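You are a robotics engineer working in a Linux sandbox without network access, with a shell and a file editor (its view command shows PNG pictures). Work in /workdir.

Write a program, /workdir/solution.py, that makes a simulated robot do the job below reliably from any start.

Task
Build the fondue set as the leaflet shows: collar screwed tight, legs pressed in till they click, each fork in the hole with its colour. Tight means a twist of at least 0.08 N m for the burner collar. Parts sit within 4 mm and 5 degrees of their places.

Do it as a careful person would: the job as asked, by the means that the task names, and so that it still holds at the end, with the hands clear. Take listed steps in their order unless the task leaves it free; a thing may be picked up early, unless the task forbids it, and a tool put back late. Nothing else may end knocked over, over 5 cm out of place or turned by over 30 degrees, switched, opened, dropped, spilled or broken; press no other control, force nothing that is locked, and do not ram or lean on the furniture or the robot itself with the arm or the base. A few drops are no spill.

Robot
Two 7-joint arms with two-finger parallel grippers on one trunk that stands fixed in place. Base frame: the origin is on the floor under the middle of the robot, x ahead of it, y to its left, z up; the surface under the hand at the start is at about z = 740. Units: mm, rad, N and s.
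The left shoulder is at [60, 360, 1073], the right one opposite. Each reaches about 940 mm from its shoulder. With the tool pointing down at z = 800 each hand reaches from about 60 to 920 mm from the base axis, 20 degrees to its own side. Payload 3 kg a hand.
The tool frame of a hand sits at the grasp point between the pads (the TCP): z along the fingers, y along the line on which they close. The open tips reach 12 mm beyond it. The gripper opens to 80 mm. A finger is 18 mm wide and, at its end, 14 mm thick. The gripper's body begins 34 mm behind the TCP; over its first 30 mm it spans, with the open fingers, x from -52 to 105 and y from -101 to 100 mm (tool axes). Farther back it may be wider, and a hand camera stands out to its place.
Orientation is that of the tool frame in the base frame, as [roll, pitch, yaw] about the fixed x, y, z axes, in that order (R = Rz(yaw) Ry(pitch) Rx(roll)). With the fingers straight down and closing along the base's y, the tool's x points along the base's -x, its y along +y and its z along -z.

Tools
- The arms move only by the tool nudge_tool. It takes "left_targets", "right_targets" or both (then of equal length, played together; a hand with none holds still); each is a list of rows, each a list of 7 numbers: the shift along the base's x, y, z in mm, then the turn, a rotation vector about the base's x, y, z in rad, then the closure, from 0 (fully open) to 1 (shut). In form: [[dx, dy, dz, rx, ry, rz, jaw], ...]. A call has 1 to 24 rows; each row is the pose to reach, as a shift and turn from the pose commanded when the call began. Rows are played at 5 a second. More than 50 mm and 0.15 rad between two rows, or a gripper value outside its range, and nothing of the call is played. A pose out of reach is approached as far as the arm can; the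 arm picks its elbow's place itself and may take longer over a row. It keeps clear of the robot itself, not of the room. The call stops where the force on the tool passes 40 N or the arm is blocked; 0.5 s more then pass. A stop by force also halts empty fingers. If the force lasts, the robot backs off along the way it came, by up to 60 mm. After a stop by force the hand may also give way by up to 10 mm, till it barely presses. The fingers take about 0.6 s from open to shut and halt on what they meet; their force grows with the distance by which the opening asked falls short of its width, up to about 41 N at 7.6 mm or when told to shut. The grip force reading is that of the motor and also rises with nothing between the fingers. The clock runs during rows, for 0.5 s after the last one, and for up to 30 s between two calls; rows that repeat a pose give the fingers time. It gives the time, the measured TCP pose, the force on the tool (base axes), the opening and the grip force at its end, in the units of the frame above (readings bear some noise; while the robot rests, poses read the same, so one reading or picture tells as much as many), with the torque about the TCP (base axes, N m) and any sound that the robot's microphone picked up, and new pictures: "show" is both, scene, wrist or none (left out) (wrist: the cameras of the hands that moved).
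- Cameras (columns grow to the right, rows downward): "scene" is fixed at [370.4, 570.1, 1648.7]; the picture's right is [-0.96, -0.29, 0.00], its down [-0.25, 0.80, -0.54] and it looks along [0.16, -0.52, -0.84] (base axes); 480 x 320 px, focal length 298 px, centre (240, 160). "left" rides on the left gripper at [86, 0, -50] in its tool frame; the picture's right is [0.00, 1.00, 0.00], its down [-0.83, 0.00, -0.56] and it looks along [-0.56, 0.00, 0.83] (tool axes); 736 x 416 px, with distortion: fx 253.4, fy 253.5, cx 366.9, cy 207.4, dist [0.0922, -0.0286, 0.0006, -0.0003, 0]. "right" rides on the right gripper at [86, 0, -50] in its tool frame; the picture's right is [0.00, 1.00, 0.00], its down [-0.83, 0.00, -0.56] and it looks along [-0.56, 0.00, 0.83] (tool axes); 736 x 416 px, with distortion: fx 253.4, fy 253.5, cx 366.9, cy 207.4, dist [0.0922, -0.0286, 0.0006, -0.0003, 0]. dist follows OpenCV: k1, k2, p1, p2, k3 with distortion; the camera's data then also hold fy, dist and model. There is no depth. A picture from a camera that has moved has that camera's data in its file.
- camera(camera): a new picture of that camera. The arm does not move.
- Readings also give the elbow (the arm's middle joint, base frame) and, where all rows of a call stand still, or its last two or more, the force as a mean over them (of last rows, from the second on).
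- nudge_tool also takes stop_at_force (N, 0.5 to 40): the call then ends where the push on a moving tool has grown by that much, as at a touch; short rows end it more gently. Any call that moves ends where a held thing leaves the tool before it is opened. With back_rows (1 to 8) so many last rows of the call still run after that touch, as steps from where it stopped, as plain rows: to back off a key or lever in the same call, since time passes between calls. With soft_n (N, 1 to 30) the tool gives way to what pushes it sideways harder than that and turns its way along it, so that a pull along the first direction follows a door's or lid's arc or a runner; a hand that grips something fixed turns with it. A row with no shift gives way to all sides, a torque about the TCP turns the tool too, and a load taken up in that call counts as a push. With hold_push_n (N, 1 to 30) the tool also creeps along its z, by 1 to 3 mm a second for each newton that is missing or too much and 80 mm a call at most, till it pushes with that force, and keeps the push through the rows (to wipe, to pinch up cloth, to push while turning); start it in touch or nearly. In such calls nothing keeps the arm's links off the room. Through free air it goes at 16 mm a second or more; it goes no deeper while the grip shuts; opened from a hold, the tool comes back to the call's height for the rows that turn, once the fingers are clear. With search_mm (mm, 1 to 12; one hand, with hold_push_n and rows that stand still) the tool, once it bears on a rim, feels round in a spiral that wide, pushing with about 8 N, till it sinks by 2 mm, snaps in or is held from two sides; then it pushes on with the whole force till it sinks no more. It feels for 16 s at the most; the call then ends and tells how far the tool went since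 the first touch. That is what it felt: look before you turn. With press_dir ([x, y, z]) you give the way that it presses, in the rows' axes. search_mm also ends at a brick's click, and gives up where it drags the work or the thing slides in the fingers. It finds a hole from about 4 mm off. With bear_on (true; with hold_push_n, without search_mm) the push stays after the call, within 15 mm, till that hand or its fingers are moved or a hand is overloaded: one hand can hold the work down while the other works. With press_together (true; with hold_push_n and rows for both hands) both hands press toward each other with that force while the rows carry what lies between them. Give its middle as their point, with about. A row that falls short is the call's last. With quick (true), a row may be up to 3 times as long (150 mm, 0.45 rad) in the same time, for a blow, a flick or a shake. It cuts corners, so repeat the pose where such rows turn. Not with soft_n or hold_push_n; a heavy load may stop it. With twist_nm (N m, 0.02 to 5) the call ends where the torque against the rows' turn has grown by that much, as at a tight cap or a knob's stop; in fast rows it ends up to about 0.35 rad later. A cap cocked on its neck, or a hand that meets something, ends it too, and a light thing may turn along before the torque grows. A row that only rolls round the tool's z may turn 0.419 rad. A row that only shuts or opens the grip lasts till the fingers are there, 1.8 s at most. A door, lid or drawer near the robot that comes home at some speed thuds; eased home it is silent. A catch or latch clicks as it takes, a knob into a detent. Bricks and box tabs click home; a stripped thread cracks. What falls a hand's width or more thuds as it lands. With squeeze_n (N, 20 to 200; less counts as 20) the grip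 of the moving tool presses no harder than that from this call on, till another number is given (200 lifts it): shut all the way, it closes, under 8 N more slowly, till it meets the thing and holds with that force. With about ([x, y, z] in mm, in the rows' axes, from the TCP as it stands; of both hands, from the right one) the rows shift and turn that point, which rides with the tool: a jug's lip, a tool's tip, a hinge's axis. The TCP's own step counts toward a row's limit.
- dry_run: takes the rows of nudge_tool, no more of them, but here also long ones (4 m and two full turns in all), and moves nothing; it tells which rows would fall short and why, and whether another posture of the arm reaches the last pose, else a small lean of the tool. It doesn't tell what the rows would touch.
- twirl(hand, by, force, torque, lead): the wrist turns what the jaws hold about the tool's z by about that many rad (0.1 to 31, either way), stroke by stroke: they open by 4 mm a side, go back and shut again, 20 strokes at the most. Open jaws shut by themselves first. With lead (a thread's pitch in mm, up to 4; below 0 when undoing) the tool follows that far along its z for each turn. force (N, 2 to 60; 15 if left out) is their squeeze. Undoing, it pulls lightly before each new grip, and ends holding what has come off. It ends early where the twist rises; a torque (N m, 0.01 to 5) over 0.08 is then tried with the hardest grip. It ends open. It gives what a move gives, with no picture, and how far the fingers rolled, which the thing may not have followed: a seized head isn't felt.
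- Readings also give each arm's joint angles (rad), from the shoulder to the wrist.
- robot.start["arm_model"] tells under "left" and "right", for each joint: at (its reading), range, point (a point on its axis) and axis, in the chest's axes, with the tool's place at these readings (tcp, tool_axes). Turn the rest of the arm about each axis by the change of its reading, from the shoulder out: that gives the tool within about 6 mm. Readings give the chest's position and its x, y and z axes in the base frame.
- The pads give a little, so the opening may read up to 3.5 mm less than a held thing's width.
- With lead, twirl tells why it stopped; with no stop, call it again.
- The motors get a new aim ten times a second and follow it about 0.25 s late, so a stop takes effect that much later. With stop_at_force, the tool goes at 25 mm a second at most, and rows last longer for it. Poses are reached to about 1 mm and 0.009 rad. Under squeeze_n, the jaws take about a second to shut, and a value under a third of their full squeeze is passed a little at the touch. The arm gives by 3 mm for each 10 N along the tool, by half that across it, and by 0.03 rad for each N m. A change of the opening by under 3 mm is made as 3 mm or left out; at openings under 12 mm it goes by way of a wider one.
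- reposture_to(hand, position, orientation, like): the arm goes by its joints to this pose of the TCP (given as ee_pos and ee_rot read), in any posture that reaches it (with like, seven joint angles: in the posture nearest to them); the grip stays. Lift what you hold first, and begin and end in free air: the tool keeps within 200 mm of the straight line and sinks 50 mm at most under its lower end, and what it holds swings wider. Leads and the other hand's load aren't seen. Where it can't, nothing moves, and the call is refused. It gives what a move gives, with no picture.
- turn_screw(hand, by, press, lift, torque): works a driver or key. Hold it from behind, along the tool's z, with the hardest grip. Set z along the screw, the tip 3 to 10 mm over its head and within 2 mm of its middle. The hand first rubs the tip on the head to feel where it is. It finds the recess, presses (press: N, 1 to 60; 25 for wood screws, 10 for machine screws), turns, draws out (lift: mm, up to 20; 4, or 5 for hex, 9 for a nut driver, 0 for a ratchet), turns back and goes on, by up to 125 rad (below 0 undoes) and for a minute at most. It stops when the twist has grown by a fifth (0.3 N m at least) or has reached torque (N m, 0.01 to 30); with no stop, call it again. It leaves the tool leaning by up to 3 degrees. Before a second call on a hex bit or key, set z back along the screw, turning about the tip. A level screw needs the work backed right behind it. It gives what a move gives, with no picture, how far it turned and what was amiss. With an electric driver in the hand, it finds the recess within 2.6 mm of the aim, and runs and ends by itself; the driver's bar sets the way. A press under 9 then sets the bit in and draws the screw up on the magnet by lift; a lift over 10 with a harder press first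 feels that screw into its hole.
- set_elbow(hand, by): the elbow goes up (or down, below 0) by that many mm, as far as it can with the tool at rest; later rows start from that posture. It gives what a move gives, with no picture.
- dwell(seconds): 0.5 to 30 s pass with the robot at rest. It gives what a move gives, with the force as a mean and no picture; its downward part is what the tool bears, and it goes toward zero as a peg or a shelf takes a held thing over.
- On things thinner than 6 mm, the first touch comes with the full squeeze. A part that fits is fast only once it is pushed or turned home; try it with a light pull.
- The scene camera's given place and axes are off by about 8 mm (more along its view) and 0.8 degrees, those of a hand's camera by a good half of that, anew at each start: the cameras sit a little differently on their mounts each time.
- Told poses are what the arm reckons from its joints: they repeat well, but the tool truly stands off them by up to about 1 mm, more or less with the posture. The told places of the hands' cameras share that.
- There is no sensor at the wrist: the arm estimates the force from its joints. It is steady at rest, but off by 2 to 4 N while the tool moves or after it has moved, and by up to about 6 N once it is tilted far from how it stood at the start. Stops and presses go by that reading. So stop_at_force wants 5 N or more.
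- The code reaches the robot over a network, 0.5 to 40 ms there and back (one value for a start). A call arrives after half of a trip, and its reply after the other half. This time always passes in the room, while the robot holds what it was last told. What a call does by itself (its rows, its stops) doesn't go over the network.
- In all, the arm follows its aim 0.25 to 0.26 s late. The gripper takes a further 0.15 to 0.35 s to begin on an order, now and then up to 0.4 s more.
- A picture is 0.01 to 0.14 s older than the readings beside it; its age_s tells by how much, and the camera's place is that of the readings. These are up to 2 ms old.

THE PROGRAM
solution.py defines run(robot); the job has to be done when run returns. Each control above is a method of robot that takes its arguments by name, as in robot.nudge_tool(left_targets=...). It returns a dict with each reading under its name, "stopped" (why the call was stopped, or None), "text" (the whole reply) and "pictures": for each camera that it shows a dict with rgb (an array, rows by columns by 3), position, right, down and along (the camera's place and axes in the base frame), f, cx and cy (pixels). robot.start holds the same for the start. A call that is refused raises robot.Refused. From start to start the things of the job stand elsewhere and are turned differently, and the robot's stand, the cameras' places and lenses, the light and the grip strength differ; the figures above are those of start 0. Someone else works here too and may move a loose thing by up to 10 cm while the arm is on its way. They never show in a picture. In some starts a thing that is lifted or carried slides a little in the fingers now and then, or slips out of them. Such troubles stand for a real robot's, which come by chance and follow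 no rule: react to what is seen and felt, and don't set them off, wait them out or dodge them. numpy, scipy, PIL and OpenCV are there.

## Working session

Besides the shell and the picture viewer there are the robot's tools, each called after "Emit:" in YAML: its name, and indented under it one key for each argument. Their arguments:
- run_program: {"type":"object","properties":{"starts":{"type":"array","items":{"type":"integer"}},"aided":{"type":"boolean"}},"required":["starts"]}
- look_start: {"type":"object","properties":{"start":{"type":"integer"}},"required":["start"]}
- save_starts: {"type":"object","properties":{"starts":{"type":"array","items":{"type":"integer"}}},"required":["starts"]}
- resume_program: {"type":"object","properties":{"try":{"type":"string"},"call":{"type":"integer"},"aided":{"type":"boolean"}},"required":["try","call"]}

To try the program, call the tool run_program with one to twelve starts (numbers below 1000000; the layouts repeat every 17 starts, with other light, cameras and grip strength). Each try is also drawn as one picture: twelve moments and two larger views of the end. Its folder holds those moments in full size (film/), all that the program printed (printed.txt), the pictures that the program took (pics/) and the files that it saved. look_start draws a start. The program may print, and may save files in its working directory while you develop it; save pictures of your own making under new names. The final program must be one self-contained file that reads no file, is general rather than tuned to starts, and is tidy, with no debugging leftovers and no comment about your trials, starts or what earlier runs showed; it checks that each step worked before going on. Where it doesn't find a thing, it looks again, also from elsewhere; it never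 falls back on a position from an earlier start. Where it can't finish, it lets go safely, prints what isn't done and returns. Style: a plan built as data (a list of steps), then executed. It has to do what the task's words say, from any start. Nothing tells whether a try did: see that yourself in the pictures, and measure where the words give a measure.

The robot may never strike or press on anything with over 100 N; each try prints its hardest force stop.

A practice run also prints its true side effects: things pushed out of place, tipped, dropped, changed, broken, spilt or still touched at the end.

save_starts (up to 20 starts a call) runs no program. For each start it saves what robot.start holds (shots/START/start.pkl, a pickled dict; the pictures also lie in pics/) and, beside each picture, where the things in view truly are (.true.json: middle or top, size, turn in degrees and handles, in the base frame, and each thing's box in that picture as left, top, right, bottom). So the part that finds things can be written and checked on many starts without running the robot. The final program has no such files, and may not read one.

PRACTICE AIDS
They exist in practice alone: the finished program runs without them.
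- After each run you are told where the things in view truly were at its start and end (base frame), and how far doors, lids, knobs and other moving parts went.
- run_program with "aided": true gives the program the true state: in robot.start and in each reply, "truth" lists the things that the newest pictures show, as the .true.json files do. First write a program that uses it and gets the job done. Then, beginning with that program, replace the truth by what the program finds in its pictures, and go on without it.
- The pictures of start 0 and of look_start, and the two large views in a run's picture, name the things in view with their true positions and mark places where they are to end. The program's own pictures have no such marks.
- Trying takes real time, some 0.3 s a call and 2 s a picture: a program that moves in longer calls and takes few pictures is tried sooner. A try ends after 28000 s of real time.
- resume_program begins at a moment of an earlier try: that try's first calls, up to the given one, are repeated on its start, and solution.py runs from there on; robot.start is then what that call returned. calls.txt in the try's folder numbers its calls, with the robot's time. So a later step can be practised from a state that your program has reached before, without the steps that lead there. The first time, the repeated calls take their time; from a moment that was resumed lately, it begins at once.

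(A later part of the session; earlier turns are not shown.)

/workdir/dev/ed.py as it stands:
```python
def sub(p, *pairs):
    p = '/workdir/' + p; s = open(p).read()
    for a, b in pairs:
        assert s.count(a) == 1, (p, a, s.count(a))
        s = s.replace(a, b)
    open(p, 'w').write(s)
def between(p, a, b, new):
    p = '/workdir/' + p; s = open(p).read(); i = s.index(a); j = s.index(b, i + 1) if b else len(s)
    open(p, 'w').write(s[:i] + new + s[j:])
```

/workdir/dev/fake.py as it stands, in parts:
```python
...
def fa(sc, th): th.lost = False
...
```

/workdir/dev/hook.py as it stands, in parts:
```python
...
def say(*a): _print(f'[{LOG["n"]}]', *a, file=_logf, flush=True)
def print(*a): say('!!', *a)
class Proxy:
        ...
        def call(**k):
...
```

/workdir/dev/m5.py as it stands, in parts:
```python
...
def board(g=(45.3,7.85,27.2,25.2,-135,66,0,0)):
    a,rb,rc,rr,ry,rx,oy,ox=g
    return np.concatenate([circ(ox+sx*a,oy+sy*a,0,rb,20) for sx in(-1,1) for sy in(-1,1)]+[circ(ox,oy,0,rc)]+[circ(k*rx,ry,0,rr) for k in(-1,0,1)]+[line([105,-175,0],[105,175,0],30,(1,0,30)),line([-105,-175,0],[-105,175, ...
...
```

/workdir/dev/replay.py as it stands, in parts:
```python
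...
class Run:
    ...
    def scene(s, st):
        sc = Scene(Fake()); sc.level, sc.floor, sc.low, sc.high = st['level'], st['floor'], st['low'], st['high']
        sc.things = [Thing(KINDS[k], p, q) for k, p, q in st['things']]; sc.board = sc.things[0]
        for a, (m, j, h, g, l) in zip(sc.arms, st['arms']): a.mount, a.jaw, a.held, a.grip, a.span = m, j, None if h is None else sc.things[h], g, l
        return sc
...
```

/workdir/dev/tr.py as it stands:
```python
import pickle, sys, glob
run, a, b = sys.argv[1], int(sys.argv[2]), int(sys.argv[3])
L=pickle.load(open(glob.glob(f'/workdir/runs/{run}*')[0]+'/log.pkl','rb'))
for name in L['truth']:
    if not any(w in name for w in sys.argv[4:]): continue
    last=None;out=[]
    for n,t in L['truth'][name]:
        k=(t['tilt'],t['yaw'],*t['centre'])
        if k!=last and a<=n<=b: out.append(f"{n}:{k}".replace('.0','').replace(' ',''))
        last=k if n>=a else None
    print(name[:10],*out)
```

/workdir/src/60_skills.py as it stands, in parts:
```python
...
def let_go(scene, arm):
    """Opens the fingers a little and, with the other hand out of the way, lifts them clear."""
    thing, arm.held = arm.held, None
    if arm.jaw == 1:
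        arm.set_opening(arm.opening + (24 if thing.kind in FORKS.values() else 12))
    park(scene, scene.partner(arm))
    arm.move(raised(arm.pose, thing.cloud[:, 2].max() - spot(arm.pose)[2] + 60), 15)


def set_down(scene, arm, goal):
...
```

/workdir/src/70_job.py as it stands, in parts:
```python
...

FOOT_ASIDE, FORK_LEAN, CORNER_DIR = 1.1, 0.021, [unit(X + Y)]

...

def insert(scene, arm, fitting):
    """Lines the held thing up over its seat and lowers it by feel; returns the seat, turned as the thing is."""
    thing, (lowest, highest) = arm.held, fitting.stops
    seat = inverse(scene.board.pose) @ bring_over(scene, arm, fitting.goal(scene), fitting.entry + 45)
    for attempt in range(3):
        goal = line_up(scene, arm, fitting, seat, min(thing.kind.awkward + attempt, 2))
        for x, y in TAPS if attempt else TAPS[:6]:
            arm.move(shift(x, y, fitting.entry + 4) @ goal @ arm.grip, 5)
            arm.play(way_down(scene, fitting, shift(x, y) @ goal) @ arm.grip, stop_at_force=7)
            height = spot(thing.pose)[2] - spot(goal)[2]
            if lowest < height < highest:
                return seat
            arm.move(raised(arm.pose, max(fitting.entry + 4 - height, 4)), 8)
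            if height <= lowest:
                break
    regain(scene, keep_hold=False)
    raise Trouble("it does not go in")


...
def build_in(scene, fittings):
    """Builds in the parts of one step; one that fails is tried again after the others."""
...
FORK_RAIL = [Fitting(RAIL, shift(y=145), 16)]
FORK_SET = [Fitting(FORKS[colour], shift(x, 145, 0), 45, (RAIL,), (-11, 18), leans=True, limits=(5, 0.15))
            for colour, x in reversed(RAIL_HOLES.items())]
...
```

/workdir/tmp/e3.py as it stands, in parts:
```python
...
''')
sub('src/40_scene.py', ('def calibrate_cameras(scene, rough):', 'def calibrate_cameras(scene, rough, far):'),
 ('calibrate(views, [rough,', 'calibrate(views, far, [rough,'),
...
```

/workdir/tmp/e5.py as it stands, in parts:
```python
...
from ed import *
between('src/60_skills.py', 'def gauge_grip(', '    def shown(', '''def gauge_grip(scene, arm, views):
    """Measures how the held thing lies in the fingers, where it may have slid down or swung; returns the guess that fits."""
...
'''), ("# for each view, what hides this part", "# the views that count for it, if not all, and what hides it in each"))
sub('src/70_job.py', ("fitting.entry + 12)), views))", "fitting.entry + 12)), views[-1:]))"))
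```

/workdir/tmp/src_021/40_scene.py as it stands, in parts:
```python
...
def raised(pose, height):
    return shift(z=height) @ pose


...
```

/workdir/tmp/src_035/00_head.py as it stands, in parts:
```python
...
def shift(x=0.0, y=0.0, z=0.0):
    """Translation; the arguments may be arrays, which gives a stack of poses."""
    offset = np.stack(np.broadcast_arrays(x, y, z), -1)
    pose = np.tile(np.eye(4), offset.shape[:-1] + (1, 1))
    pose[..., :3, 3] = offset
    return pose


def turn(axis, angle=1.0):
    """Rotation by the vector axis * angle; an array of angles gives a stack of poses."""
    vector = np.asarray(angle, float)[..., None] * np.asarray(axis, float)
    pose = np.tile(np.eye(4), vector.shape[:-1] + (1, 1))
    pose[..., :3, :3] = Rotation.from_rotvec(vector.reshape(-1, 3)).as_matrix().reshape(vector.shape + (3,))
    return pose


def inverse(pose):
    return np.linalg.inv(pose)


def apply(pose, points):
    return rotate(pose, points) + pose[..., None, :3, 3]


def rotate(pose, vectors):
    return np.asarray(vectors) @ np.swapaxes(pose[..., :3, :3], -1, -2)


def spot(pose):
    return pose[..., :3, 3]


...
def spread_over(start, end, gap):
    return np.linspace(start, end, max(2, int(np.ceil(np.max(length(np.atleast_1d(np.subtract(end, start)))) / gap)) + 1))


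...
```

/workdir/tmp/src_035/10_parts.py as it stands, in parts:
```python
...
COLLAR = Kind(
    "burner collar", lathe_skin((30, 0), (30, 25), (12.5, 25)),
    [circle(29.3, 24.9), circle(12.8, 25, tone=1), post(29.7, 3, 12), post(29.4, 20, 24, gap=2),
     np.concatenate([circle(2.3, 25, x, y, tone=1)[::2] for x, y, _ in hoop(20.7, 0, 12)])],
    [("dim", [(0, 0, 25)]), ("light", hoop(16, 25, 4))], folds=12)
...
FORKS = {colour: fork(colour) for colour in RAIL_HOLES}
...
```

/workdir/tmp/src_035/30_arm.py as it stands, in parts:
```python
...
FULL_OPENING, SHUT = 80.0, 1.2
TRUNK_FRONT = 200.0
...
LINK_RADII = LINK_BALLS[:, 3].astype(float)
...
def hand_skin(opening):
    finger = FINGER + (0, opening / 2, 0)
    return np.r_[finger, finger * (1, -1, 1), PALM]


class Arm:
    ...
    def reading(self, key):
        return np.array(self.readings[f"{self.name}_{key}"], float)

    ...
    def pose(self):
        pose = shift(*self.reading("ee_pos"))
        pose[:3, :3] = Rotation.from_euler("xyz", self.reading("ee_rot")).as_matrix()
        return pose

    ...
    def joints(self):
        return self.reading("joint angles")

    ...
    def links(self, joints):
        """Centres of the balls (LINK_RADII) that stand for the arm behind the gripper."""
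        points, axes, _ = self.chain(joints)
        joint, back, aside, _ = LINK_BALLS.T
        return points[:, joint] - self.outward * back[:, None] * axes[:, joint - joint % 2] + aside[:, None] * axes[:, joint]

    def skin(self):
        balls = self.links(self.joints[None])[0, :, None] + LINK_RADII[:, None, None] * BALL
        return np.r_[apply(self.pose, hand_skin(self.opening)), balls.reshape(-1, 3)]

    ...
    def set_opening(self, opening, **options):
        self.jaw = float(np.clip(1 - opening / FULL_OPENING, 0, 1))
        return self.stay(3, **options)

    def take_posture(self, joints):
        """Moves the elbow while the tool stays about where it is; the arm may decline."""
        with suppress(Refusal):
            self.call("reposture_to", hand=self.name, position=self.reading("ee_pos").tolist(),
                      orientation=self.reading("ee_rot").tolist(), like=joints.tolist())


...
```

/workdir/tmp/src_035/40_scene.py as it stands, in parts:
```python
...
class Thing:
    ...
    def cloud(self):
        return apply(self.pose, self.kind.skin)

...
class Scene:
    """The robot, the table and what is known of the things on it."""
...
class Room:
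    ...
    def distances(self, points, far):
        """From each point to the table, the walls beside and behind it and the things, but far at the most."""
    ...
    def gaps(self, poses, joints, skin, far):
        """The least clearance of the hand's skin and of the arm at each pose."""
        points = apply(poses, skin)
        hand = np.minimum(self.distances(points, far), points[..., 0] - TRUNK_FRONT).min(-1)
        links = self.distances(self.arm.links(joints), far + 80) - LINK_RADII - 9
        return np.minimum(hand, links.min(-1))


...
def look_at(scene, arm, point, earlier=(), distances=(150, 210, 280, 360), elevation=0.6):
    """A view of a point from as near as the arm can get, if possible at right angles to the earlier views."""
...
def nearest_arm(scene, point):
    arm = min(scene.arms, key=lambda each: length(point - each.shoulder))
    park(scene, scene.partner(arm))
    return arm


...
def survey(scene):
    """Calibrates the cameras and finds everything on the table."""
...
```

```bash
cd /workdir; grep -v '    fit' runs/038_start108/log.txt | awk -F'[][]' '$2>=60' | cut -c1-210 | head -90; ls runs/038_start108 runs/038_start108/film
```

```text
[61]   calibrated 0.59 [662.87 -64.05 765.7 ] 3.374757174970517 [array([ 81.52,  -2.99, -48.87]), array([ 88.19,   2.57, -49.35])]
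[61]     search cheese pot 8 [0.77, 0.42]
[61]   found cheese pot 8 [[809.4, -461.8, 779.0]]
[61]     search pot ring 8 [0.68, 0.09]
[61]   found pot ring 8 [[499.8, -497.4, 748.8]]
[61]     search fork rail 8 [0.59, 0.14]
[61]   found fork rail 8 [[854.7, 254.3, 762.7]]
[61]     search pickle bowl 8 [0.72, 0.69, 0.66, 0.29]
[61]   found pickle bowl 8 [[830.8, -246.2, 761.2], [841.9, 122.5, 761.1], [857.8, -6.1, 761.2]]
[61]     search leaflet 8 [0.66, 0.52]
[61]   found leaflet 8 [[1001.4, -91.2, 871.9]]
[61]     search block of legs 8 [0.49, 0.34]
[67]     search block of legs 9 [0.45, 0.34]
[67]   found block of legs 9 [[498.0, 44.8, 749.0]]
[67]     search red fork 9 [0.49, 0.22]
[69]     search red fork 10 [0.39, 0.2]
[73]     search red fork 11 [0.43, 0.22]
[73]   found red fork 11 [[598.6, 222.1, 760.1]]
[73]     search yellow fork 11 [0.65, 0.25]
[73]   found yellow fork 11 [[591.6, 324.0, 760.2]]
[73]     search green fork 11 [0.57, 0.26]
[73]   found green fork 11 [[603.2, 154.1, 760.2]]
[73]     search blue fork 11 [0.6, 0.24]
[73]   found blue fork 11 [[593.8, 290.1, 760.2]]
[73]     search white fork 11 [0.58, 0.35]
[73]   found white fork 11 [[601.1, 188.2, 760.2]]
[73]     search purple fork 11 [0.57, 0.22]
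[73]   found purple fork 11 [[596.2, 256.1, 760.2]]
[73]     search fuel cup 11 [0.77, 0.07]
[73]   found fuel cup 11 [[468.4, -331.0, 756.8]]
[73]     search burner bowl 11 [0.59, 0.42]
[73]   found burner bowl 11 [[574.3, -306.9, 753.2]]
[73]     search burner collar 11 [0.61, 0.27]
[73]   found burner collar 11 [[467.1, -144.0, 752.7]]
[73]     search snuffer 11 [0.66, 0.27]
[73]   found snuffer 11 [[471.9, -62.6, 753.1]]
[73] === 13 fork rail t=194 real=560
[73]   pick left [855. 254. 763.] cost 1.4 grip [ 0.  0. 38.] z [ 0.34  0.   -0.94] q [ 0.17  0.88 -0.03  1.34 -0.17  0.6   0.49]
[86]   picked: op 43.9 F [-1.2  0.6  2.4] M [ 0.09 -0.09  0.06]
[88]   insert
[89]    l {} [854.5 254.2 862.8] F [ 0.4  0.4 -1.8] op 33.8 | stopped in row 4 (left hand): the held thing left the tool; the commanded pose is now the measured one
[90] !! Mishap with the fork rail: it slipped out of the fingers.
[97]     fallen fork rail 2 160 0.49 [856. 256. 762.] 0 (0.5, [856.0, 256.0, 762.0], 0)
[102]     fallen fork rail 3 30 0.50 [856. 256. 763.] 0 (0.7, [856.0, 256.0, 762.0], 0)
[102]   found again fork rail [855.7 256.2 762.7] lean 0 board [211. 308.  -3.] (0.8, [856.0, 256.0, 762.0], 0)
[102]   pick left [856. 256. 763.] cost 1.4 grip [ 0.  0. 38.] z [ 0.34 -0.   -0.94] q [ 0.14  0.88  0.    1.33 -0.23  0.62 -2.59]
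[110]   picked: op 43.9 F [0.  2.3 0.7] M [ 0.11 -0.18 -0.05]
[112]   insert
[119]    l {'stop_at_force': 7} [655.1  80.7 804.9] F [-0.9 -0.8 -2.8] op 43.9 | stopped in row 11 
[119]   inserted at [ 0.37 -0.4   0.43] F [-0.9 -0.8 -2.8]
[122] === 14 purple fork t=359 real=857
[122]   pick left [596. 256. 760.] cost 2.8 grip [ 10.   0. 200.] z [-0.96  0.   -0.28] q [ 0.52  0.1  -0.33  2.69 -0.43  0.1   0.69]
[137]   picked: op 10.8 F [-1.5 -0.6  0.1] M [ 0.18 -0.19 -0.08]
[139]   set down at [610. 420. 746.]
[147]    l {'stop_at_force': 6} [518.4 419.1 754.3] F [-0.7 -1.1  3.6] op 10.8 | stopped in row 7 
[149]   pick left [610. 420. 747.] cost 1.6 grip [ 10.   0. 175.] z [-0.96  0.   -0.28] q [-0.25  0.19  0.14  2.62  0.12  0.06 -0.24]
[158]   picked: op 10.4 F [-0.2 -0.5  2.7] M [0.16 0.35 0.18]
[160]   insert
[178]    l {'stop_at_force': 7} [707.1  87.6 941.6] F [-0.1  0.   3.9] op 10.4 | stopped in row 9 
[178]   inserted at [-0.45  0.28  0.48] F [-0.1  0.   3.9]
[193] === 15 white fork t=501 real=1055
[193]   pick left [600. 188. 760.] cost 7.7 grip [  7.   0. 200.] z [-1.  0. -0.] q [ 0.38  0.17 -0.    2.47  0.    0.51  0.43]
[199]    l {} [514.8 178.  811.7] F [ 1.2 -0.7  2.8] op 20.5 | stopped in row 7 (left hand): the force on the tool passed its limit at 42 N (the readings are from after the stop); the commanded pose is now the 
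[199] !! Mishap with the white fork: the left arm was stopped: stopped in row 7 (left hand): the force on the tool passed its limit at 42 N (the readings are from after the stop); the commanded pose is now the 
[200]   rescue white fork
[200]   pick left [600. 188. 761.] cost 4.4 grip [  9.   0. 160.] z [-0.97  0.   -0.25] q [ 0.45  0.22 -0.12  2.48 -0.32  0.23  0.7 ]
[206]    l {'stop_at_force': 8.0} [548.1 185.7 775.2] F [-0.4  0.  -0.2] op 23.8 | stopped in row 6 
[206] !! Mishap with the white fork: the fingers met something.
[215]     fallen white fork 2 160 0.31 [601. 188. 759.] 89 (0.6, [601.0, 188.0, 760.0], 90)
[219]     fallen white fork 3 30 0.32 [601. 188. 760.] 89 (0.4, [601.0, 188.0, 760.0], 90)
[219]   found again white fork [600.8 188.2 760.3] lean 89 board [-47. 255.  -6.] (0.4, [601.0, 188.0, 760.0], 90)
[219]   rescue white fork
[219]   pick left [601. 188. 760.] cost 4.3 grip [  9.   0. 160.] z [-0.97 -0.   -0.25] q [ 0.36  0.22 -0.03  2.47 -0.33  0.25 -2.44]
[230]    l {'stop_at_force': 8.0} [550.8 185.1 776.5] F [1.4 0.2 2.3] op 22.7 | stopped in row 6 
[230] !! Mishap with the white fork: the fingers met something.
[243]     fallen white fork 2 160 0.28 [601. 188. 760.] 89 (0.2, [601.0, 188.0, 760.0], 90)
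[247]     fallen white fork 3 30 0.28 [601. 188. 760.] 89 (0.3, [601.0, 188.0, 760.0], 90)
[247]   found again white fork [600.7 187.9 760.1] lean 90 board [-48. 255.  -6.] (0.3, [601.0, 188.0, 760.0], 90)
[247]   rescue white fork
[247]   pick left [601. 188. 760.] cost 7.1 grip [ 13.   0. 206.] z [-0.88  0.    0.48] q [0.31 0.35 0.   2.11 0.2  1.17 0.26]
[255]   picked: op 10.4 F [0.2 0.8 0.9] M [0.25 0.2  0.07]
[257]   set down at [785. 280. 746.]
[263]    l {'stop_at_force': 6} [785.4 378.2 759.5] F [-0.4 -0.7  2.6] op 10.4 | stopped in row 7 
[275]     fallen white fork 2 160 0.39 [787. 278. 745.] 90 (2.2, [785.0, 279.0, 746.0], 90)
[280]     fallen white fork 3 30 0.35 [786. 278. 747.] 91 (1.6, [785.0, 279.0, 746.0], 90)
[280]   found again white fork [785.9 278.3 748.8] lean 91 board [143. 335. -17.] (3.0, [785.0, 279.0, 746.0], 90)
[280]   pick left [786. 278. 749.] cost 1.9 grip [ 10.   0. 200.] z [-0.96  0.   -0.28] q [-0.1   0.82  0.03  1.41  0.34  0.97 -1.84]
[290]   picked: op 10.4 F [-1.7  1.3  0.1] M [ 0.14 -0.05  0.3 ]
[292]   insert
[309]    l {'stop_at_force': 7} [680.   86.5 965. ] F [ 0.4 -1.1  2.7] op 10.4 | stopped in row 11 
runs/038_start108:
calls.txt
film
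film.png
log.pkl
log.txt
pics
printed.txt
solution.py

runs/038_start108/film:
00_0s.png
01_44s.png
02_93s.png
03_166s.png
04_266s.png
05_408s.png
06_671s.png
07_927s.png
08_1292s.png
09_1514s.png
10_1769s.png
11_1965s.png
```

```bash
cd /workdir; cat dev/replay.py | head -40; cat dev/fake.py | head -60; sed -n '195,208p;228,232p' runs/038_start108/calls.txt | cut -c1-200
```

```text
from lib import *
import json
KINDS = {k.name: k for k in list(globals().values()) + list(FORKS.values()) if isinstance(k, Kind)}
class Fake:
    class Refused(Exception): pass
    def __init__(s, n=0): s.start = pickle.load(open(f'/workdir/shots/{n}/start.pkl', 'rb'))
class Run:
    def __init__(s, name):
        s.dir = sorted(glob.glob(f'/workdir/runs/{name}*'))[0]; s.log = pickle.load(open(s.dir + '/log.pkl', 'rb')); s.fits = s.log['fits']
        cams = [int(l.split()[0]) for l in open(s.dir + '/calls.txt') if l.split()[-1] == 'camera']
        pics = sorted((f for f in glob.glob(s.dir + '/pics/*.png') if not os.path.basename(f).startswith('000')), key=lambda f: int(os.path.basename(f).split('_')[0]))
        s.pics = dict(zip(cams[::-1], pics[::-1]))
    def scene(s, st):
        sc = Scene(Fake()); sc.level, sc.floor, sc.low, sc.high = st['level'], st['floor'], st['low'], st['high']
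        sc.things = [Thing(KINDS[k], p, q) for k, p, q in st['things']]; sc.board = sc.things[0]
        for a, (m, j, h, g, l) in zip(sc.arms, st['arms']): a.mount, a.jaw, a.held, a.grip, a.span = m, j, None if h is None else sc.things[h], g, l
        return sc
    def view(s, sc, i):
        f = s.pics[i['n']]; P = json.load(open(f[:-3] + 'json'))
        P['rgb'] = cv2.imread(f)[..., ::-1]; sc.arms[0].readings.update(i['arms'])
        skin = np.concatenate([a.skin() for a in sc.arms])
        return View(P, i['tool'], i['mount'], i['hand'], skin[length(skin - spot(i['tool'] @ i['mount'])) > 45])
    def load(s, n, kind=None, which=0):
        f = [f for f in s.fits if f['n'] == n and (kind is None or kind in f['kind'])][which]; sc = s.scene(f['state']); V = [s.view(sc, i) for i in f['views']]
        things = [sc.things[k] for k in f['things']]; sc.expose(V, *things)
        return f, sc, V, KINDS.get(f['kind']) or Kind('base', np.zeros((1, 3)), [f['edges']]), things
def pic_view(R, n, mounts=None):
    f = R.pics[n]; P = json.load(open(f[:-3] + 'json')); P['rgb'] = cv2.imread(f)[..., ::-1]; hand = 'left' if 'left' in f else 'right'
    sc = Scene(Fake()); arm = sc.arms[hand == 'right']
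    cam = shift(*P['position']); cam[:3, :3] = Rotation.from_matrix(np.transpose([P[k] for k in ('right', 'down', 'along')])).as_matrix()
    tool = cam @ inverse(arm.mount); v = View(P, tool, mounts[hand] if mounts else arm.mount, hand, apply(tool, hand_skin(80)[length(hand_skin(80) - spot(arm.mount)) > 45])); v.hide_behind(np.zeros((0, 3)), 10); v.n = n; v.age = P['age_s']
    return v
if __name__ == '__main__':
    R = Run(sys.argv[1]); ims = []; size = int(os.environ.get('S', 420))
    for a in sys.argv[2:]:
        n, *k = a.split(':'); f, sc, V, kind, th = R.load(int(n), k[0] if k else None, -1)
        for v in V if os.environ.get('ALL') else V[-1:]: ims.append(overlay(v, [(kind, f['best'])], size, pad=int(os.environ.get('PAD', 15)), full=bool(os.environ.get('FULL'))))
    montage('a', ims, min(len(ims), int(os.environ.get('C', 3))))
# offline kinematic run of the whole plan on the true layouts
import warnings; warnings.simplefilter("ignore")
from t11 import *
import lib, traceback
class Kin:
    class Refused(Exception): pass
    def __init__(s, sc): s.sc = sc; s.start = sc.robot.start; s.rows = 0; s.width = 0
    def camera(s, camera): return {'pictures': {camera: dict(s.start['pictures'][camera], rgb=np.zeros((8, 8, 3)))}}
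    def put(s, arm, pose, q):
        n = arm.name; return {n + '_ee_pos': spot(pose), n + '_ee_rot': Rotation.from_matrix(pose[:3, :3]).as_euler('xyz'), n + '_joint angles': q, 'stopped': None, 'text': ''}
    def nudge_tool(s, **k):
        arm = s.sc.arms['right_targets' in k]; rows = np.array(k[arm.name + '_targets']); assert len(rows) <= 24
        d = np.diff(np.r_[np.zeros((1, 7)), rows], axis=0); R = Rotation.from_rotvec(np.r_[np.zeros((1, 3)), rows[:, 3:6]])
        assert length(d[:, :3]).max() <= 50 and (R[1:] * R[:-1].inv()).magnitude().max() <= .15, (length(d[:, :3]).max(), (R[1:] * R[:-1].inv()).magnitude().max())
        q = arm.joints; p0 = arm.pose; s.rows += len(rows) + 2.5
        for r in rows[np.unique(np.r_[np.arange(2, len(rows), 3), len(rows) - 1])]:
            P = turn(r[3:6]) @ p0; P[:3, 3] = spot(p0) + r[:3]
            q, l = arm.track(P[None], q[None], 5); q = q[0]
        if l[0] < -0.02: q, l = arm.track(P[None], q[None], 12); q = q[0]
        if l[0] < -0.02: q = np.clip(q, arm.low, arm.high); P = arm.chain(q[None])[2][0]
        out = s.put(arm, P, q); op = 80 * (1 - rows[-1, 6])
        out[arm.name + '_opening'] = (arm.opening if arm.held else s.width) if rows[-1, 6] == 1 else op
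        if k.get('hold_push_n') == 30: out['heard'] = 'snap'
        return out
    def reposture_to(s, hand, position, orientation, like):
        arm = s.sc.arms[hand == 'right']; return s.put(arm, arm.pose, np.array(like))
    def twirl(s, hand, **k): return {'text': 'twist at the wrist rose', 'stopped': None, hand + '_opening': 70}
def feel(arm, goal, force=8, pace=4):
    arm.play(glide(arm.pose, raised(goal, {7: 12 + 5.5 * (arm.held is not None and arm.held.kind is COLLAR), 6: 4}.get(force, 0)), 10)); return force != 8
Arm.feel = feel; Scene.fit = lambda sc, v, g, *a: (setattr(g, 'merit', .8), g)[1]; Scene.expose = lambda *a, **k: None; lib.gauge_grip = lambda sc, arm, v: Guess(arm.held.kind, arm.held.pose, (1,) * 6); lib.adjust = lambda *a: None
def fa(sc, th): th.lost = False
lib.find_again = fa; lib.spun_pose = lambda sc, th, v: th.pose
out = []
lib.print = lambda *a: out.append('[!! ' + ' '.join(map(str, a)).replace('mishap: ', '') + ']')
_th = lib.take_hold
def th(sc, thing, h):
    sc.robot.width = h.grip.width; k = thing.kind
    out.append(f'{k.name[:3] if k in FORKS.values() else k.name.split()[-1][:3]}{h.arm.name[0].upper()}{h.cost:.1f}' + (f'({np.degrees(np.arccos(-h.grip.pose[2,2])):.0f},{h.grip.pose[2,3]:.0f})' if k in FORKS.values() else ''))
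    return _th(sc, thing, h)
lib.take_hold = th
_sd = lib.set_down
def sd(*a): out.append('>'); return _sd(*a)
lib.set_down = sd
_la = lib.look_at
def la(sc, arm, point, earlier=(), *a):
    try: v = _la(sc, arm, point, earlier, *a)
    except Trouble: out.append('[noview]'); raise
    s = point - spot(v.camera); d = length(s)
    ang = np.degrees(np.arccos(abs(unit(s[:2]) @ unit((point - spot(earlier[0].camera))[:2])))) if len(earlier) else 90
    if d > 220 or ang < 50: out.append(f'{{{d:.0f},{ang:.0f}}}')
    return v
lib.look_at = la
def make(n):
    sc = cached(n); sc.robot = Kin(sc)
    for a in sc.arms: a.robot = sc.robot
    return sc
if __name__ == '__main__':
    for n in map(int, sys.argv[1:]):
        sc = make(n); out.clear(); t0 = time.time()
        try:
195 515.3 s nudge_tool
196 517.5 s nudge_tool
197 519.0 s nudge_tool
198 519.0 s camera
199 522.9 s nudge_tool
200 526.4 s nudge_tool
201 540.2 s nudge_tool
202 543.7 s nudge_tool
203 543.8 s camera
204 547.6 s nudge_tool
205 547.6 s camera
206 550.3 s nudge_tool
207 553.9 s nudge_tool
208 557.0 s nudge_tool
228 653.1 s nudge_tool
229 653.1 s camera
230 655.7 s nudge_tool
231 659.2 s nudge_tool
232 662.4 s nudge_tool
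```

```bash
cd /workdir/dev; cat lib.py; cat > g1.py <<'EOF'
from replay import *
R = Run(sys.argv[1])
for n in map(int, sys.argv[2:]):
    f = [f for f in R.fits if f['n'] <= n][-1]; sc = R.scene(f['state'])
    rd = R.log['reads'][n]; sc.arms[0].readings.update(f['views'][-1]['arms']); sc.arms[0].readings.update(rd)
    for arm in sc.arms:
        if arm.pose[2, 3] > 1050: continue
        print(n, arm.name, spot(arm.pose), arm.pose[:3, :3].T.round(2).tolist(), arm.joints, arm.opening, 'M', arm.reading('moment'))
        P = apply(arm.pose, hand_skin(arm.opening)); B = arm.links(arm.joints[None])[0]
        for t in sc.things:
            tree = cKDTree(t.cloud); d, i = tree.query(P); db = tree.query(B)[0] - LINK_RADII
            if min(d.min(), db.min()) < 30: print('   ', t.kind.name, 'hand %.1f' % d.min(), 'at tool', apply(inverse(arm.pose), [t.cloud[i[d.argmin()]]])[0].round(), 'link %.1f' % db.min(), db.argmin())
        print('    floor', (P[:, 2].min() - sc.level).round(1), (B[:, 2] - LINK_RADII - sc.level).min().round(1))
EOF
python3 g1.py 038_start108 199 206 230; python3 tr.py 038_start108 190 235 leg rail purple rack block 2>&1 | cut -c1-300 | head -30
```

```text
import sys, glob, pickle, time, os
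for _f in sorted(glob.glob('/workdir/src/*.py')):
    exec(compile(open(_f).read(), _f, 'exec'), globals())
np.set_printoptions(precision=2, suppress=True, linewidth=200)
def save(n, im): cv2.imwrite(f'/workdir/tmp/{n}.png', np.ascontiguousarray(im[..., ::-1]))
NOM = np.array([[0, -.8274, -.5616, 86], [1, 0, 0, 0], [0, -.5616, .8274, -50], [0, 0, 0, 1.]])
def P4(p, R):
    M = np.eye(4); M[:3, :3] = R; M[:3, 3] = p; return M
def fingers0(op):
    f = np.r_[box_skin((-10, 0, -6), (10, 14, 12)), box_skin((-10, 4, -20), (10, 20, -6)), box_skin((-10, 6, -36), (10, 26, -20))] + (0, op / 2, 0)
    return np.r_[f, f * (1, -1, 1), box_skin((-22, -101, -60), (22, 101, -34))]
CALS = pickle.load(open('/workdir/dev/cals.pkl', 'rb'))
def dataset(s, cal=True):
    D, T, A = pickle.load(open(glob.glob(f'/workdir/runs/00[67]_start{s}/data.pkl')[0], 'rb'))
    out = []
    for tag, h, P, pose, op in D:
        e = CALS[s][4:10] if h == 'left' else CALS[s][10:16]
        tool = P4(*pose)
        v = View(P, tool, NOM @ twist(np.r_[e[:3], e[3:] / 100]) if cal else NOM, h, apply(tool, fingers0(op))); v.tag = tag
        v.hide_behind(np.zeros((0, 3)), 10); out.append(v)
    return out, T
def truth_pose(t, table=740):
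    n = t['name']; c = np.array(t['centre'], float); yaw = np.radians(t['yaw']); base = shift(c[0], c[1], table)
    if n == 'fondue board': return BOARD, base @ turn(Z, yaw + np.pi / 2) @ shift(z=BOARD_TOP)
    if n == 'burner bowl': return BURNER, base @ turn(Z, yaw + np.pi / 2) @ shift(29.3)
    if n == 'cheese pot': return POT, base @ turn(Z, yaw - np.pi / 2) @ shift(-39.5)
    if n == 'fork rail': return RAIL, base @ turn(Z, yaw + np.pi / 2)
    if n == 'stand leg': return LEG, base @ shift(z=7)
    if 'dipping' in n: return FORKS[n.split()[0]], base @ turn(Z, yaw + np.pi / 2) @ shift(107.5, 0, 20) @ LYING
    k = {'fuel cup': CUP, 'snuffer': SNUFFER, 'pot ring': RING, 'pickle bowl': BOWL, 'burner collar': COLLAR}[n]
    return k, base @ turn(Z, yaw)
def overlay(view, items, size=300, pad=12, full=False):
    pts = []
    for kind, pose in items:
        _, u, _, seen = view.trace(kind.edges, pose); pts.append(u[seen])
    u = np.concatenate(pts) if pts else np.zeros((0, 2))
    if full or not len(u): lo = np.zeros(2, int); hi = view.size
    else: lo = np.maximum(u.min(0) - pad, 0).astype(int); hi = np.minimum(u.max(0) + pad, view.size).astype(int)
    k = size / max(hi - lo)
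    im = np.clip(cv2.resize(view.image[lo[1]:hi[1], lo[0]:hi[0]], None, fx=k, fy=k, interpolation=cv2.INTER_CUBIC), 0, 255).astype(np.uint8)
    for q in (u - lo + .5) * k - .5: cv2.circle(im, tuple(int(v) for v in q * 16), 12, (0, 255, 0), -1, cv2.LINE_AA, 4)
    if full: return np.ascontiguousarray(im[::-1, ::-1])
    o = np.zeros((size, size, 3), np.uint8); o[:im.shape[0], :im.shape[1]] = im[:size, :size]; return np.ascontiguousarray(o[::-1, ::-1])
def montage(name, ims, cols):
    ims = list(ims)
    while len(ims) % cols: ims.append(ims[0] * 0)
    save(name, np.vstack([np.hstack(ims[i:i + cols]) for i in range(0, len(ims), cols)]))
199 left [514.8 178.  811.7] [[-1.0, -0.06, -0.01], [-0.06, 0.99, -0.09], [0.01, -0.09, -1.0]] [0.2  0.34 0.17 2.45 0.09 0.31 0.33] 20.5 M [0.18 0.46 0.23]
    stand leg hand 2.4 at tool [ 21. -82. -36.] link 93.1 0
    stand leg hand 13.6 at tool [  23. -114.  -33.] link 118.6 0
    floor 57.2 173.9
206 left [548.1 185.7 775.2] [[-0.97, -0.06, -0.25], [-0.06, 1.0, -0.01], [0.25, 0.01, -0.97]] [ 0.43  0.5  -0.16  2.4  -0.59  0.02  0.96] 23.8 M [0.22 0.1  0.09]
    fork rail hand 0.8 at tool [-14. -94. -33.] link 98.6 0
    stand leg hand 10.8 at tool [ 31. -84. -78.] link 57.9 0
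    stand leg hand 19.7 at tool [  34. -115.  -78.] link 88.2 0
    red fork hand 1.1 at tool [ 9. 27. 12.] link 109.7 0
    green fork hand 2.3 at tool [  9. -28.  12.] link 110.3 0
    white fork hand 4.6 at tool [ 6. -7. 12.] link 105.4 0
    fork rack hand 7.2 at tool [ 16. -15.  11.] link 112.5 0
    floor 21.0 132.6
230 left [550.8 185.1 776.5] [[0.97, 0.07, 0.23], [0.08, -1.0, -0.0], [0.23, 0.02, -0.97]] [ 0.33  0.49 -0.06  2.37 -0.69  0.08 -2.11] 22.7 M [0.23 0.31 0.28]
    fork rail hand 1.8 at tool [ 14.  93. -33.] link 98.0 0
    stand leg hand 15.2 at tool [-36.  83. -77.] link 59.3 0
    stand leg hand 23.0 at tool [-40. 114. -78.] link 88.7 0
    red fork hand 3.6 at tool [-11. -28.  13.] link 113.1 0
    green fork hand 3.4 at tool [-7. 28. 14.] link 112.6 0
    white fork hand 4.9 at tool [-10.   7.  12.] link 107.5 0
    fork rack hand 9.5 at tool [-18. -26.  12.] link 115.0 0
    floor 22.5 135.5
fork rail 190:(0,-87,655,81,788)
purple dip 190:(6,116,712,91,873) 206:(7,116,712,91,873) 207:(7,116,712,92,873) 230:(7,116,712,91,873)
stand leg 193:(0,-90,498,99,800)
```

```bash
cd /workdir; tail -12 dev/fake.py; cp -r src tmp/src_038; cd dev; (time python3 fake.py 0 1 2 3 4 5 6 7 8 > ../tmp/fake_a0.txt) 2>&1 | grep real & cd /workdir/dev; python3 fake.py 9 10 11 12 13 14 15 16 > ../tmp/fake_b0.txt; wait; cat ../tmp/fake_a0.txt ../tmp/fake_b0.txt | cut -c1-600
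```

```text
def make(n):
    sc = cached(n); sc.robot = Kin(sc)
    for a in sc.arms: a.robot = sc.robot
    return sc
if __name__ == '__main__':
    for n in map(int, sys.argv[1:]):
        sc = make(n); out.clear(); t0 = time.time()
        try:
            for st in PLAN[1:]: st.action(sc, st.fittings)
            withdraw(sc)
        except Exception as e: out.append('FAILED ' + (str(e) if isinstance(e, Trouble) else traceback.format_exc()[-700:]))
        o = ' '.join(out); sys.stdout.write(f'{n}: {o[o.find("snu"):] if "!!" not in o[:o.find("snu")] else o} | {sc.robot.rows / 5:.0f}s sim {time.time() - t0:.0f}s\n'.replace('leg', '')); sys.stdout.flush()
Still running in the background as job /tmp/bash_jobs.1000/be3b05a2ed8c (pid 14040).
```

```bash
cd /workdir; python3 - <<'EOF'
import sys; sys.path.insert(0,'dev')
from ed import *
sub('src/40_scene.py', ('''        """The least clearance of the hand's skin and of the arm at each pose."""
        points = apply(poses, skin)
        hand = np.minimum(self.distances(points, far), points[..., 0] - TRUNK_FRONT).min(-1)
        links = self.distances(self.arm.links(joints), far + 80) - LINK_RADII - 9
        return np.minimum(hand, links.min(-1))
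''', '''        """The least clearance of the hand's skin and of the arm at each pose; all but the fingers keep an extra margin."""
        points = apply(poses, skin)
        hand = np.minimum(self.distances(points, far + 2.5) - 2.5 * (skin[:, 2] < -33), points[..., 0] - TRUNK_FRONT)
        links = self.distances(self.arm.links(joints), far + 80) - LINK_RADII - 9
        return np.minimum(hand.min(-1), links.min(-1)).clip(max=far)
'''))
between('src/70_job.py', 'FOOT_ASIDE, FORK_LEAN', 'def insert', '''FORK_FOOT, FORK_LEAN, FORK_END = np.array([2.8, 2.8, 0]), np.array([0.013, 0.013, 0]), 1


def way_down(scene, fitting, goal):
    """The poses of a thing in short steps from over its seat to under it."""
    if not fitting.leans:
        return raised(goal, np.arange(fitting.entry + 1.5, -13, -2.5))
    heights = np.r_[spread_over(fitting.entry + 1.5, FORK_END, 2.5), FORK_END]
    shares = np.interp(heights, (8, 36), (1, 0))
    feet = spot(goal) + np.outer(heights, Z) + np.outer(shares, rotate(scene.board.pose, FORK_FOOT))
    return shift(*feet.T) @ turn(np.cross(Z, rotate(scene.board.pose, FORK_LEAN)), shares) @ shift(*-spot(goal)) @ goal


''')
sub('src/60_skills.py', ('''    if arm.jaw == 1:
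        arm.set_opening(arm.opening + (24 if thing.kind in FORKS.values() else 12))
''', '''    if arm.jaw == 1:
        if thing.kind in FORKS.values():
            arm.open_slowly(24)
        else:
            arm.set_opening(arm.opening + 12)
'''))
sub('src/30_arm.py', ('''    def take_posture(''', '''    def open_slowly(self, by):
        closures = 1 - np.linspace(self.opening, self.opening + by, 8)[1:] / FULL_OPENING
        self.jaw = float(closures[-1])
        self.call("nudge_tool", **{f"{self.name}_targets": [[0, 0, 0, 0, 0, 0, closure] for closure in closures.tolist()]})

    def take_posture('''))
EOF
cat > dev/x_corner.py <<'EOF'
VARS = [((2.8, 2.8), (.013, .013), 1), ((-2.8, 2.8), (-.013, .013), 1), ((-3.2, 1.2), (-.013, .015), 1), ((-2.8, 2.8), (-.013, .013), -2.5)]
def dev_run(robot):
    global FORK_END
    k = int(abs(robot.start['left_ee_pos'][0] + robot.start['right_ee_pos'][1]) * 10) % 4
    FORK_FOOT[:2], FORK_LEAN[:2], FORK_END = VARS[k]; say('!! VAR', VARS[k])
    sc = Scene(robot); survey(sc)
    build_in(sc, FORK_RAIL)
    build_in(sc, FORK_SET)
    p = apply(sc.board.pose, [(0, 145, 120)])[0]
    arm = nearest_arm(sc, p); look_at(sc, arm, p, (), (300, 360))
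EOF
dev/build.sh dev/hook.py dev/x_corner.py; cat tmp/fake_a0.txt tmp/fake_b0.txt | cut -c1-500
```

```text
2247 solution.py
0: bowR0.5 {360,74} {360,74} {280,60} > [!! Mishap with the burner bowl: it does not go in.] bowR0.6 {360,74} {360,74} {280,60} > [!! Mishap with the burner bowl: it does not go in.] bowR0.6 {360,74} {360,74} {280,60} > [!! Mishap with the burner bowl: it does not go in.] bowR0.6 {360,74} {360,74} {280,60} > [!! Mishap with the burner bowl: it does not go in.] bowR0.6 {360,74} {360,74} {280,60} > [!! Mishap with the burner bowl: it does not go in.] bowR0.6 {360,74} {360,74} {280,60} > [!! Mishap
9: bowR0.7 {360,76} {360,76} {280,75} > [!! Mishap with the burner bowl: it does not go in.] bowR0.7 {360,89} {360,76} {280,75} > [!! Mishap with the burner bowl: it does not go in.] bowR0.7 {360,89} {360,76} {280,75} > [!! Mishap with the burner bowl: it does not go in.] bowR0.7 {360,89} {360,76} {280,75} > [!! Mishap with the burner bowl: it does not go in.] bowR0.7 {360,89} {360,89} {280,90} > [!! Mishap with the burner bowl: it does not go in.] bowR0.7 {360,89} {360,76} {280,75} > [!! Mishap
10: bowR0.5 {360,88} {360,88} {280,90} > [!! Mishap with the burner bowl: it does not go in.] bowL0.7 {360,88} {360,88} {280,90} > [!! Mishap with the burner bowl: it does not go in.] bowL0.7 [!! Mishap with the burner bowl: the right arm finds no way.] bowL0.7 [!! Mishap with the burner bowl: the right arm finds no way.] bowL0.7 [!! Mishap with the burner bowl: the right arm finds no way.] bowL0.7 [!! Mishap with the burner bowl: the right arm finds no way.] bowL0.7 [!! Mishap with the burner b
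```

```bash
kill -- -$(cat /tmp/bash_jobs.1000/be3b05a2ed8c/pid); cd /workdir; python3 - <<'EOF'
import sys; sys.path.insert(0,'dev')
from ed import *
sub('dev/fake.py', ("def fa(sc, th)", "lib.way_down = lambda sc, f, goal: raised(goal, np.array([f.entry, 5.5 * (f.kind is COLLAR)]))\ndef fa(sc, th)"))
EOF
cd dev; (timeout 560 python3 fake.py 0 1 2 3 4 5 6 7 8 > ../tmp/fake_a0.txt) & cd /workdir/dev; timeout 560 python3 fake.py 9 10 11 12 13 14 15 16 > ../tmp/fake_b0.txt; wait; cat ../tmp/fake_a0.txt ../tmp/fake_b0.txt | sed 's/{[^}]*}//g; s/  */ /g' | cut -c1-420
```

```text
0: snuR0.5 bowL2.2 > L0.5 R0.5 L0.4 L0.4 rinR0.3 potR0.7 bowR0.8 bowR1.3 bowL1.2 raiL4.2 purL3.3(74,150) > purL1.8(74,200) whiL3.3(74,150) > whiL1.7(74,200) bluL3.1(74,150) > bluL1.7(74,200) greR2.1(74,204) yelL0.4(74,138) redL0.6(74,138) | 1012s sim 183s
1: snuL0.3 bowR0.5 > L0.3 L0.3 L0.3 L0.5 rinR0.4 potR0.6 bowR0.7 bowR0.9 bowL0.9 raiL4.5 purL3.8(74,150) > purL1.8(74,200) whiL3.8(74,150) > whiL1.6(74,200) bluL2.7(74,200) greL2.2(74,204) yelL0.3(74,153) redL0.4(74,138) | 975s sim 212s
9: snuR0.9 L0.3 L0.3 L0.5 L0.7 rinR0.4 potR0.5 bowR1.0 bowL1.5 bowL0.8 raiL4.0 purL5.2(74,150) > purL1.6(74,200) whiL4.7(74,150) > whiL1.6(74,200) bluL5.6(90,150) > bluL1.6(74,200) greR2.2(74,204) yelL1.6(74,138) redR1.6(74,153) | 984s sim 208s
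10: snuL0.3 L0.3 R0.5 R0.6 R0.7 rinR0.6 potR0.5 [!! Mishap with the cheese pot: the left arm finds no way.] bowR0.8 bowR1.0 bowL0.7 raiL4.2 purL2.9(74,150) > purL2.0(74,200) whiL3.7(74,150) > whiL2.0(74,200) bluL2.6(74,150) > bluL1.4(74,200) greL2.7(74,204) yelL0.4(74,153) redL0.7(74,138) | 982s sim 203s
```

```bash
cd /workdir/dev; nohup python3 fake.py 2 3 4 5 6 7 8 11 12 13 14 15 16 > ../tmp/fake_c0.txt 2>&1 &
```

```text
(no output)
```

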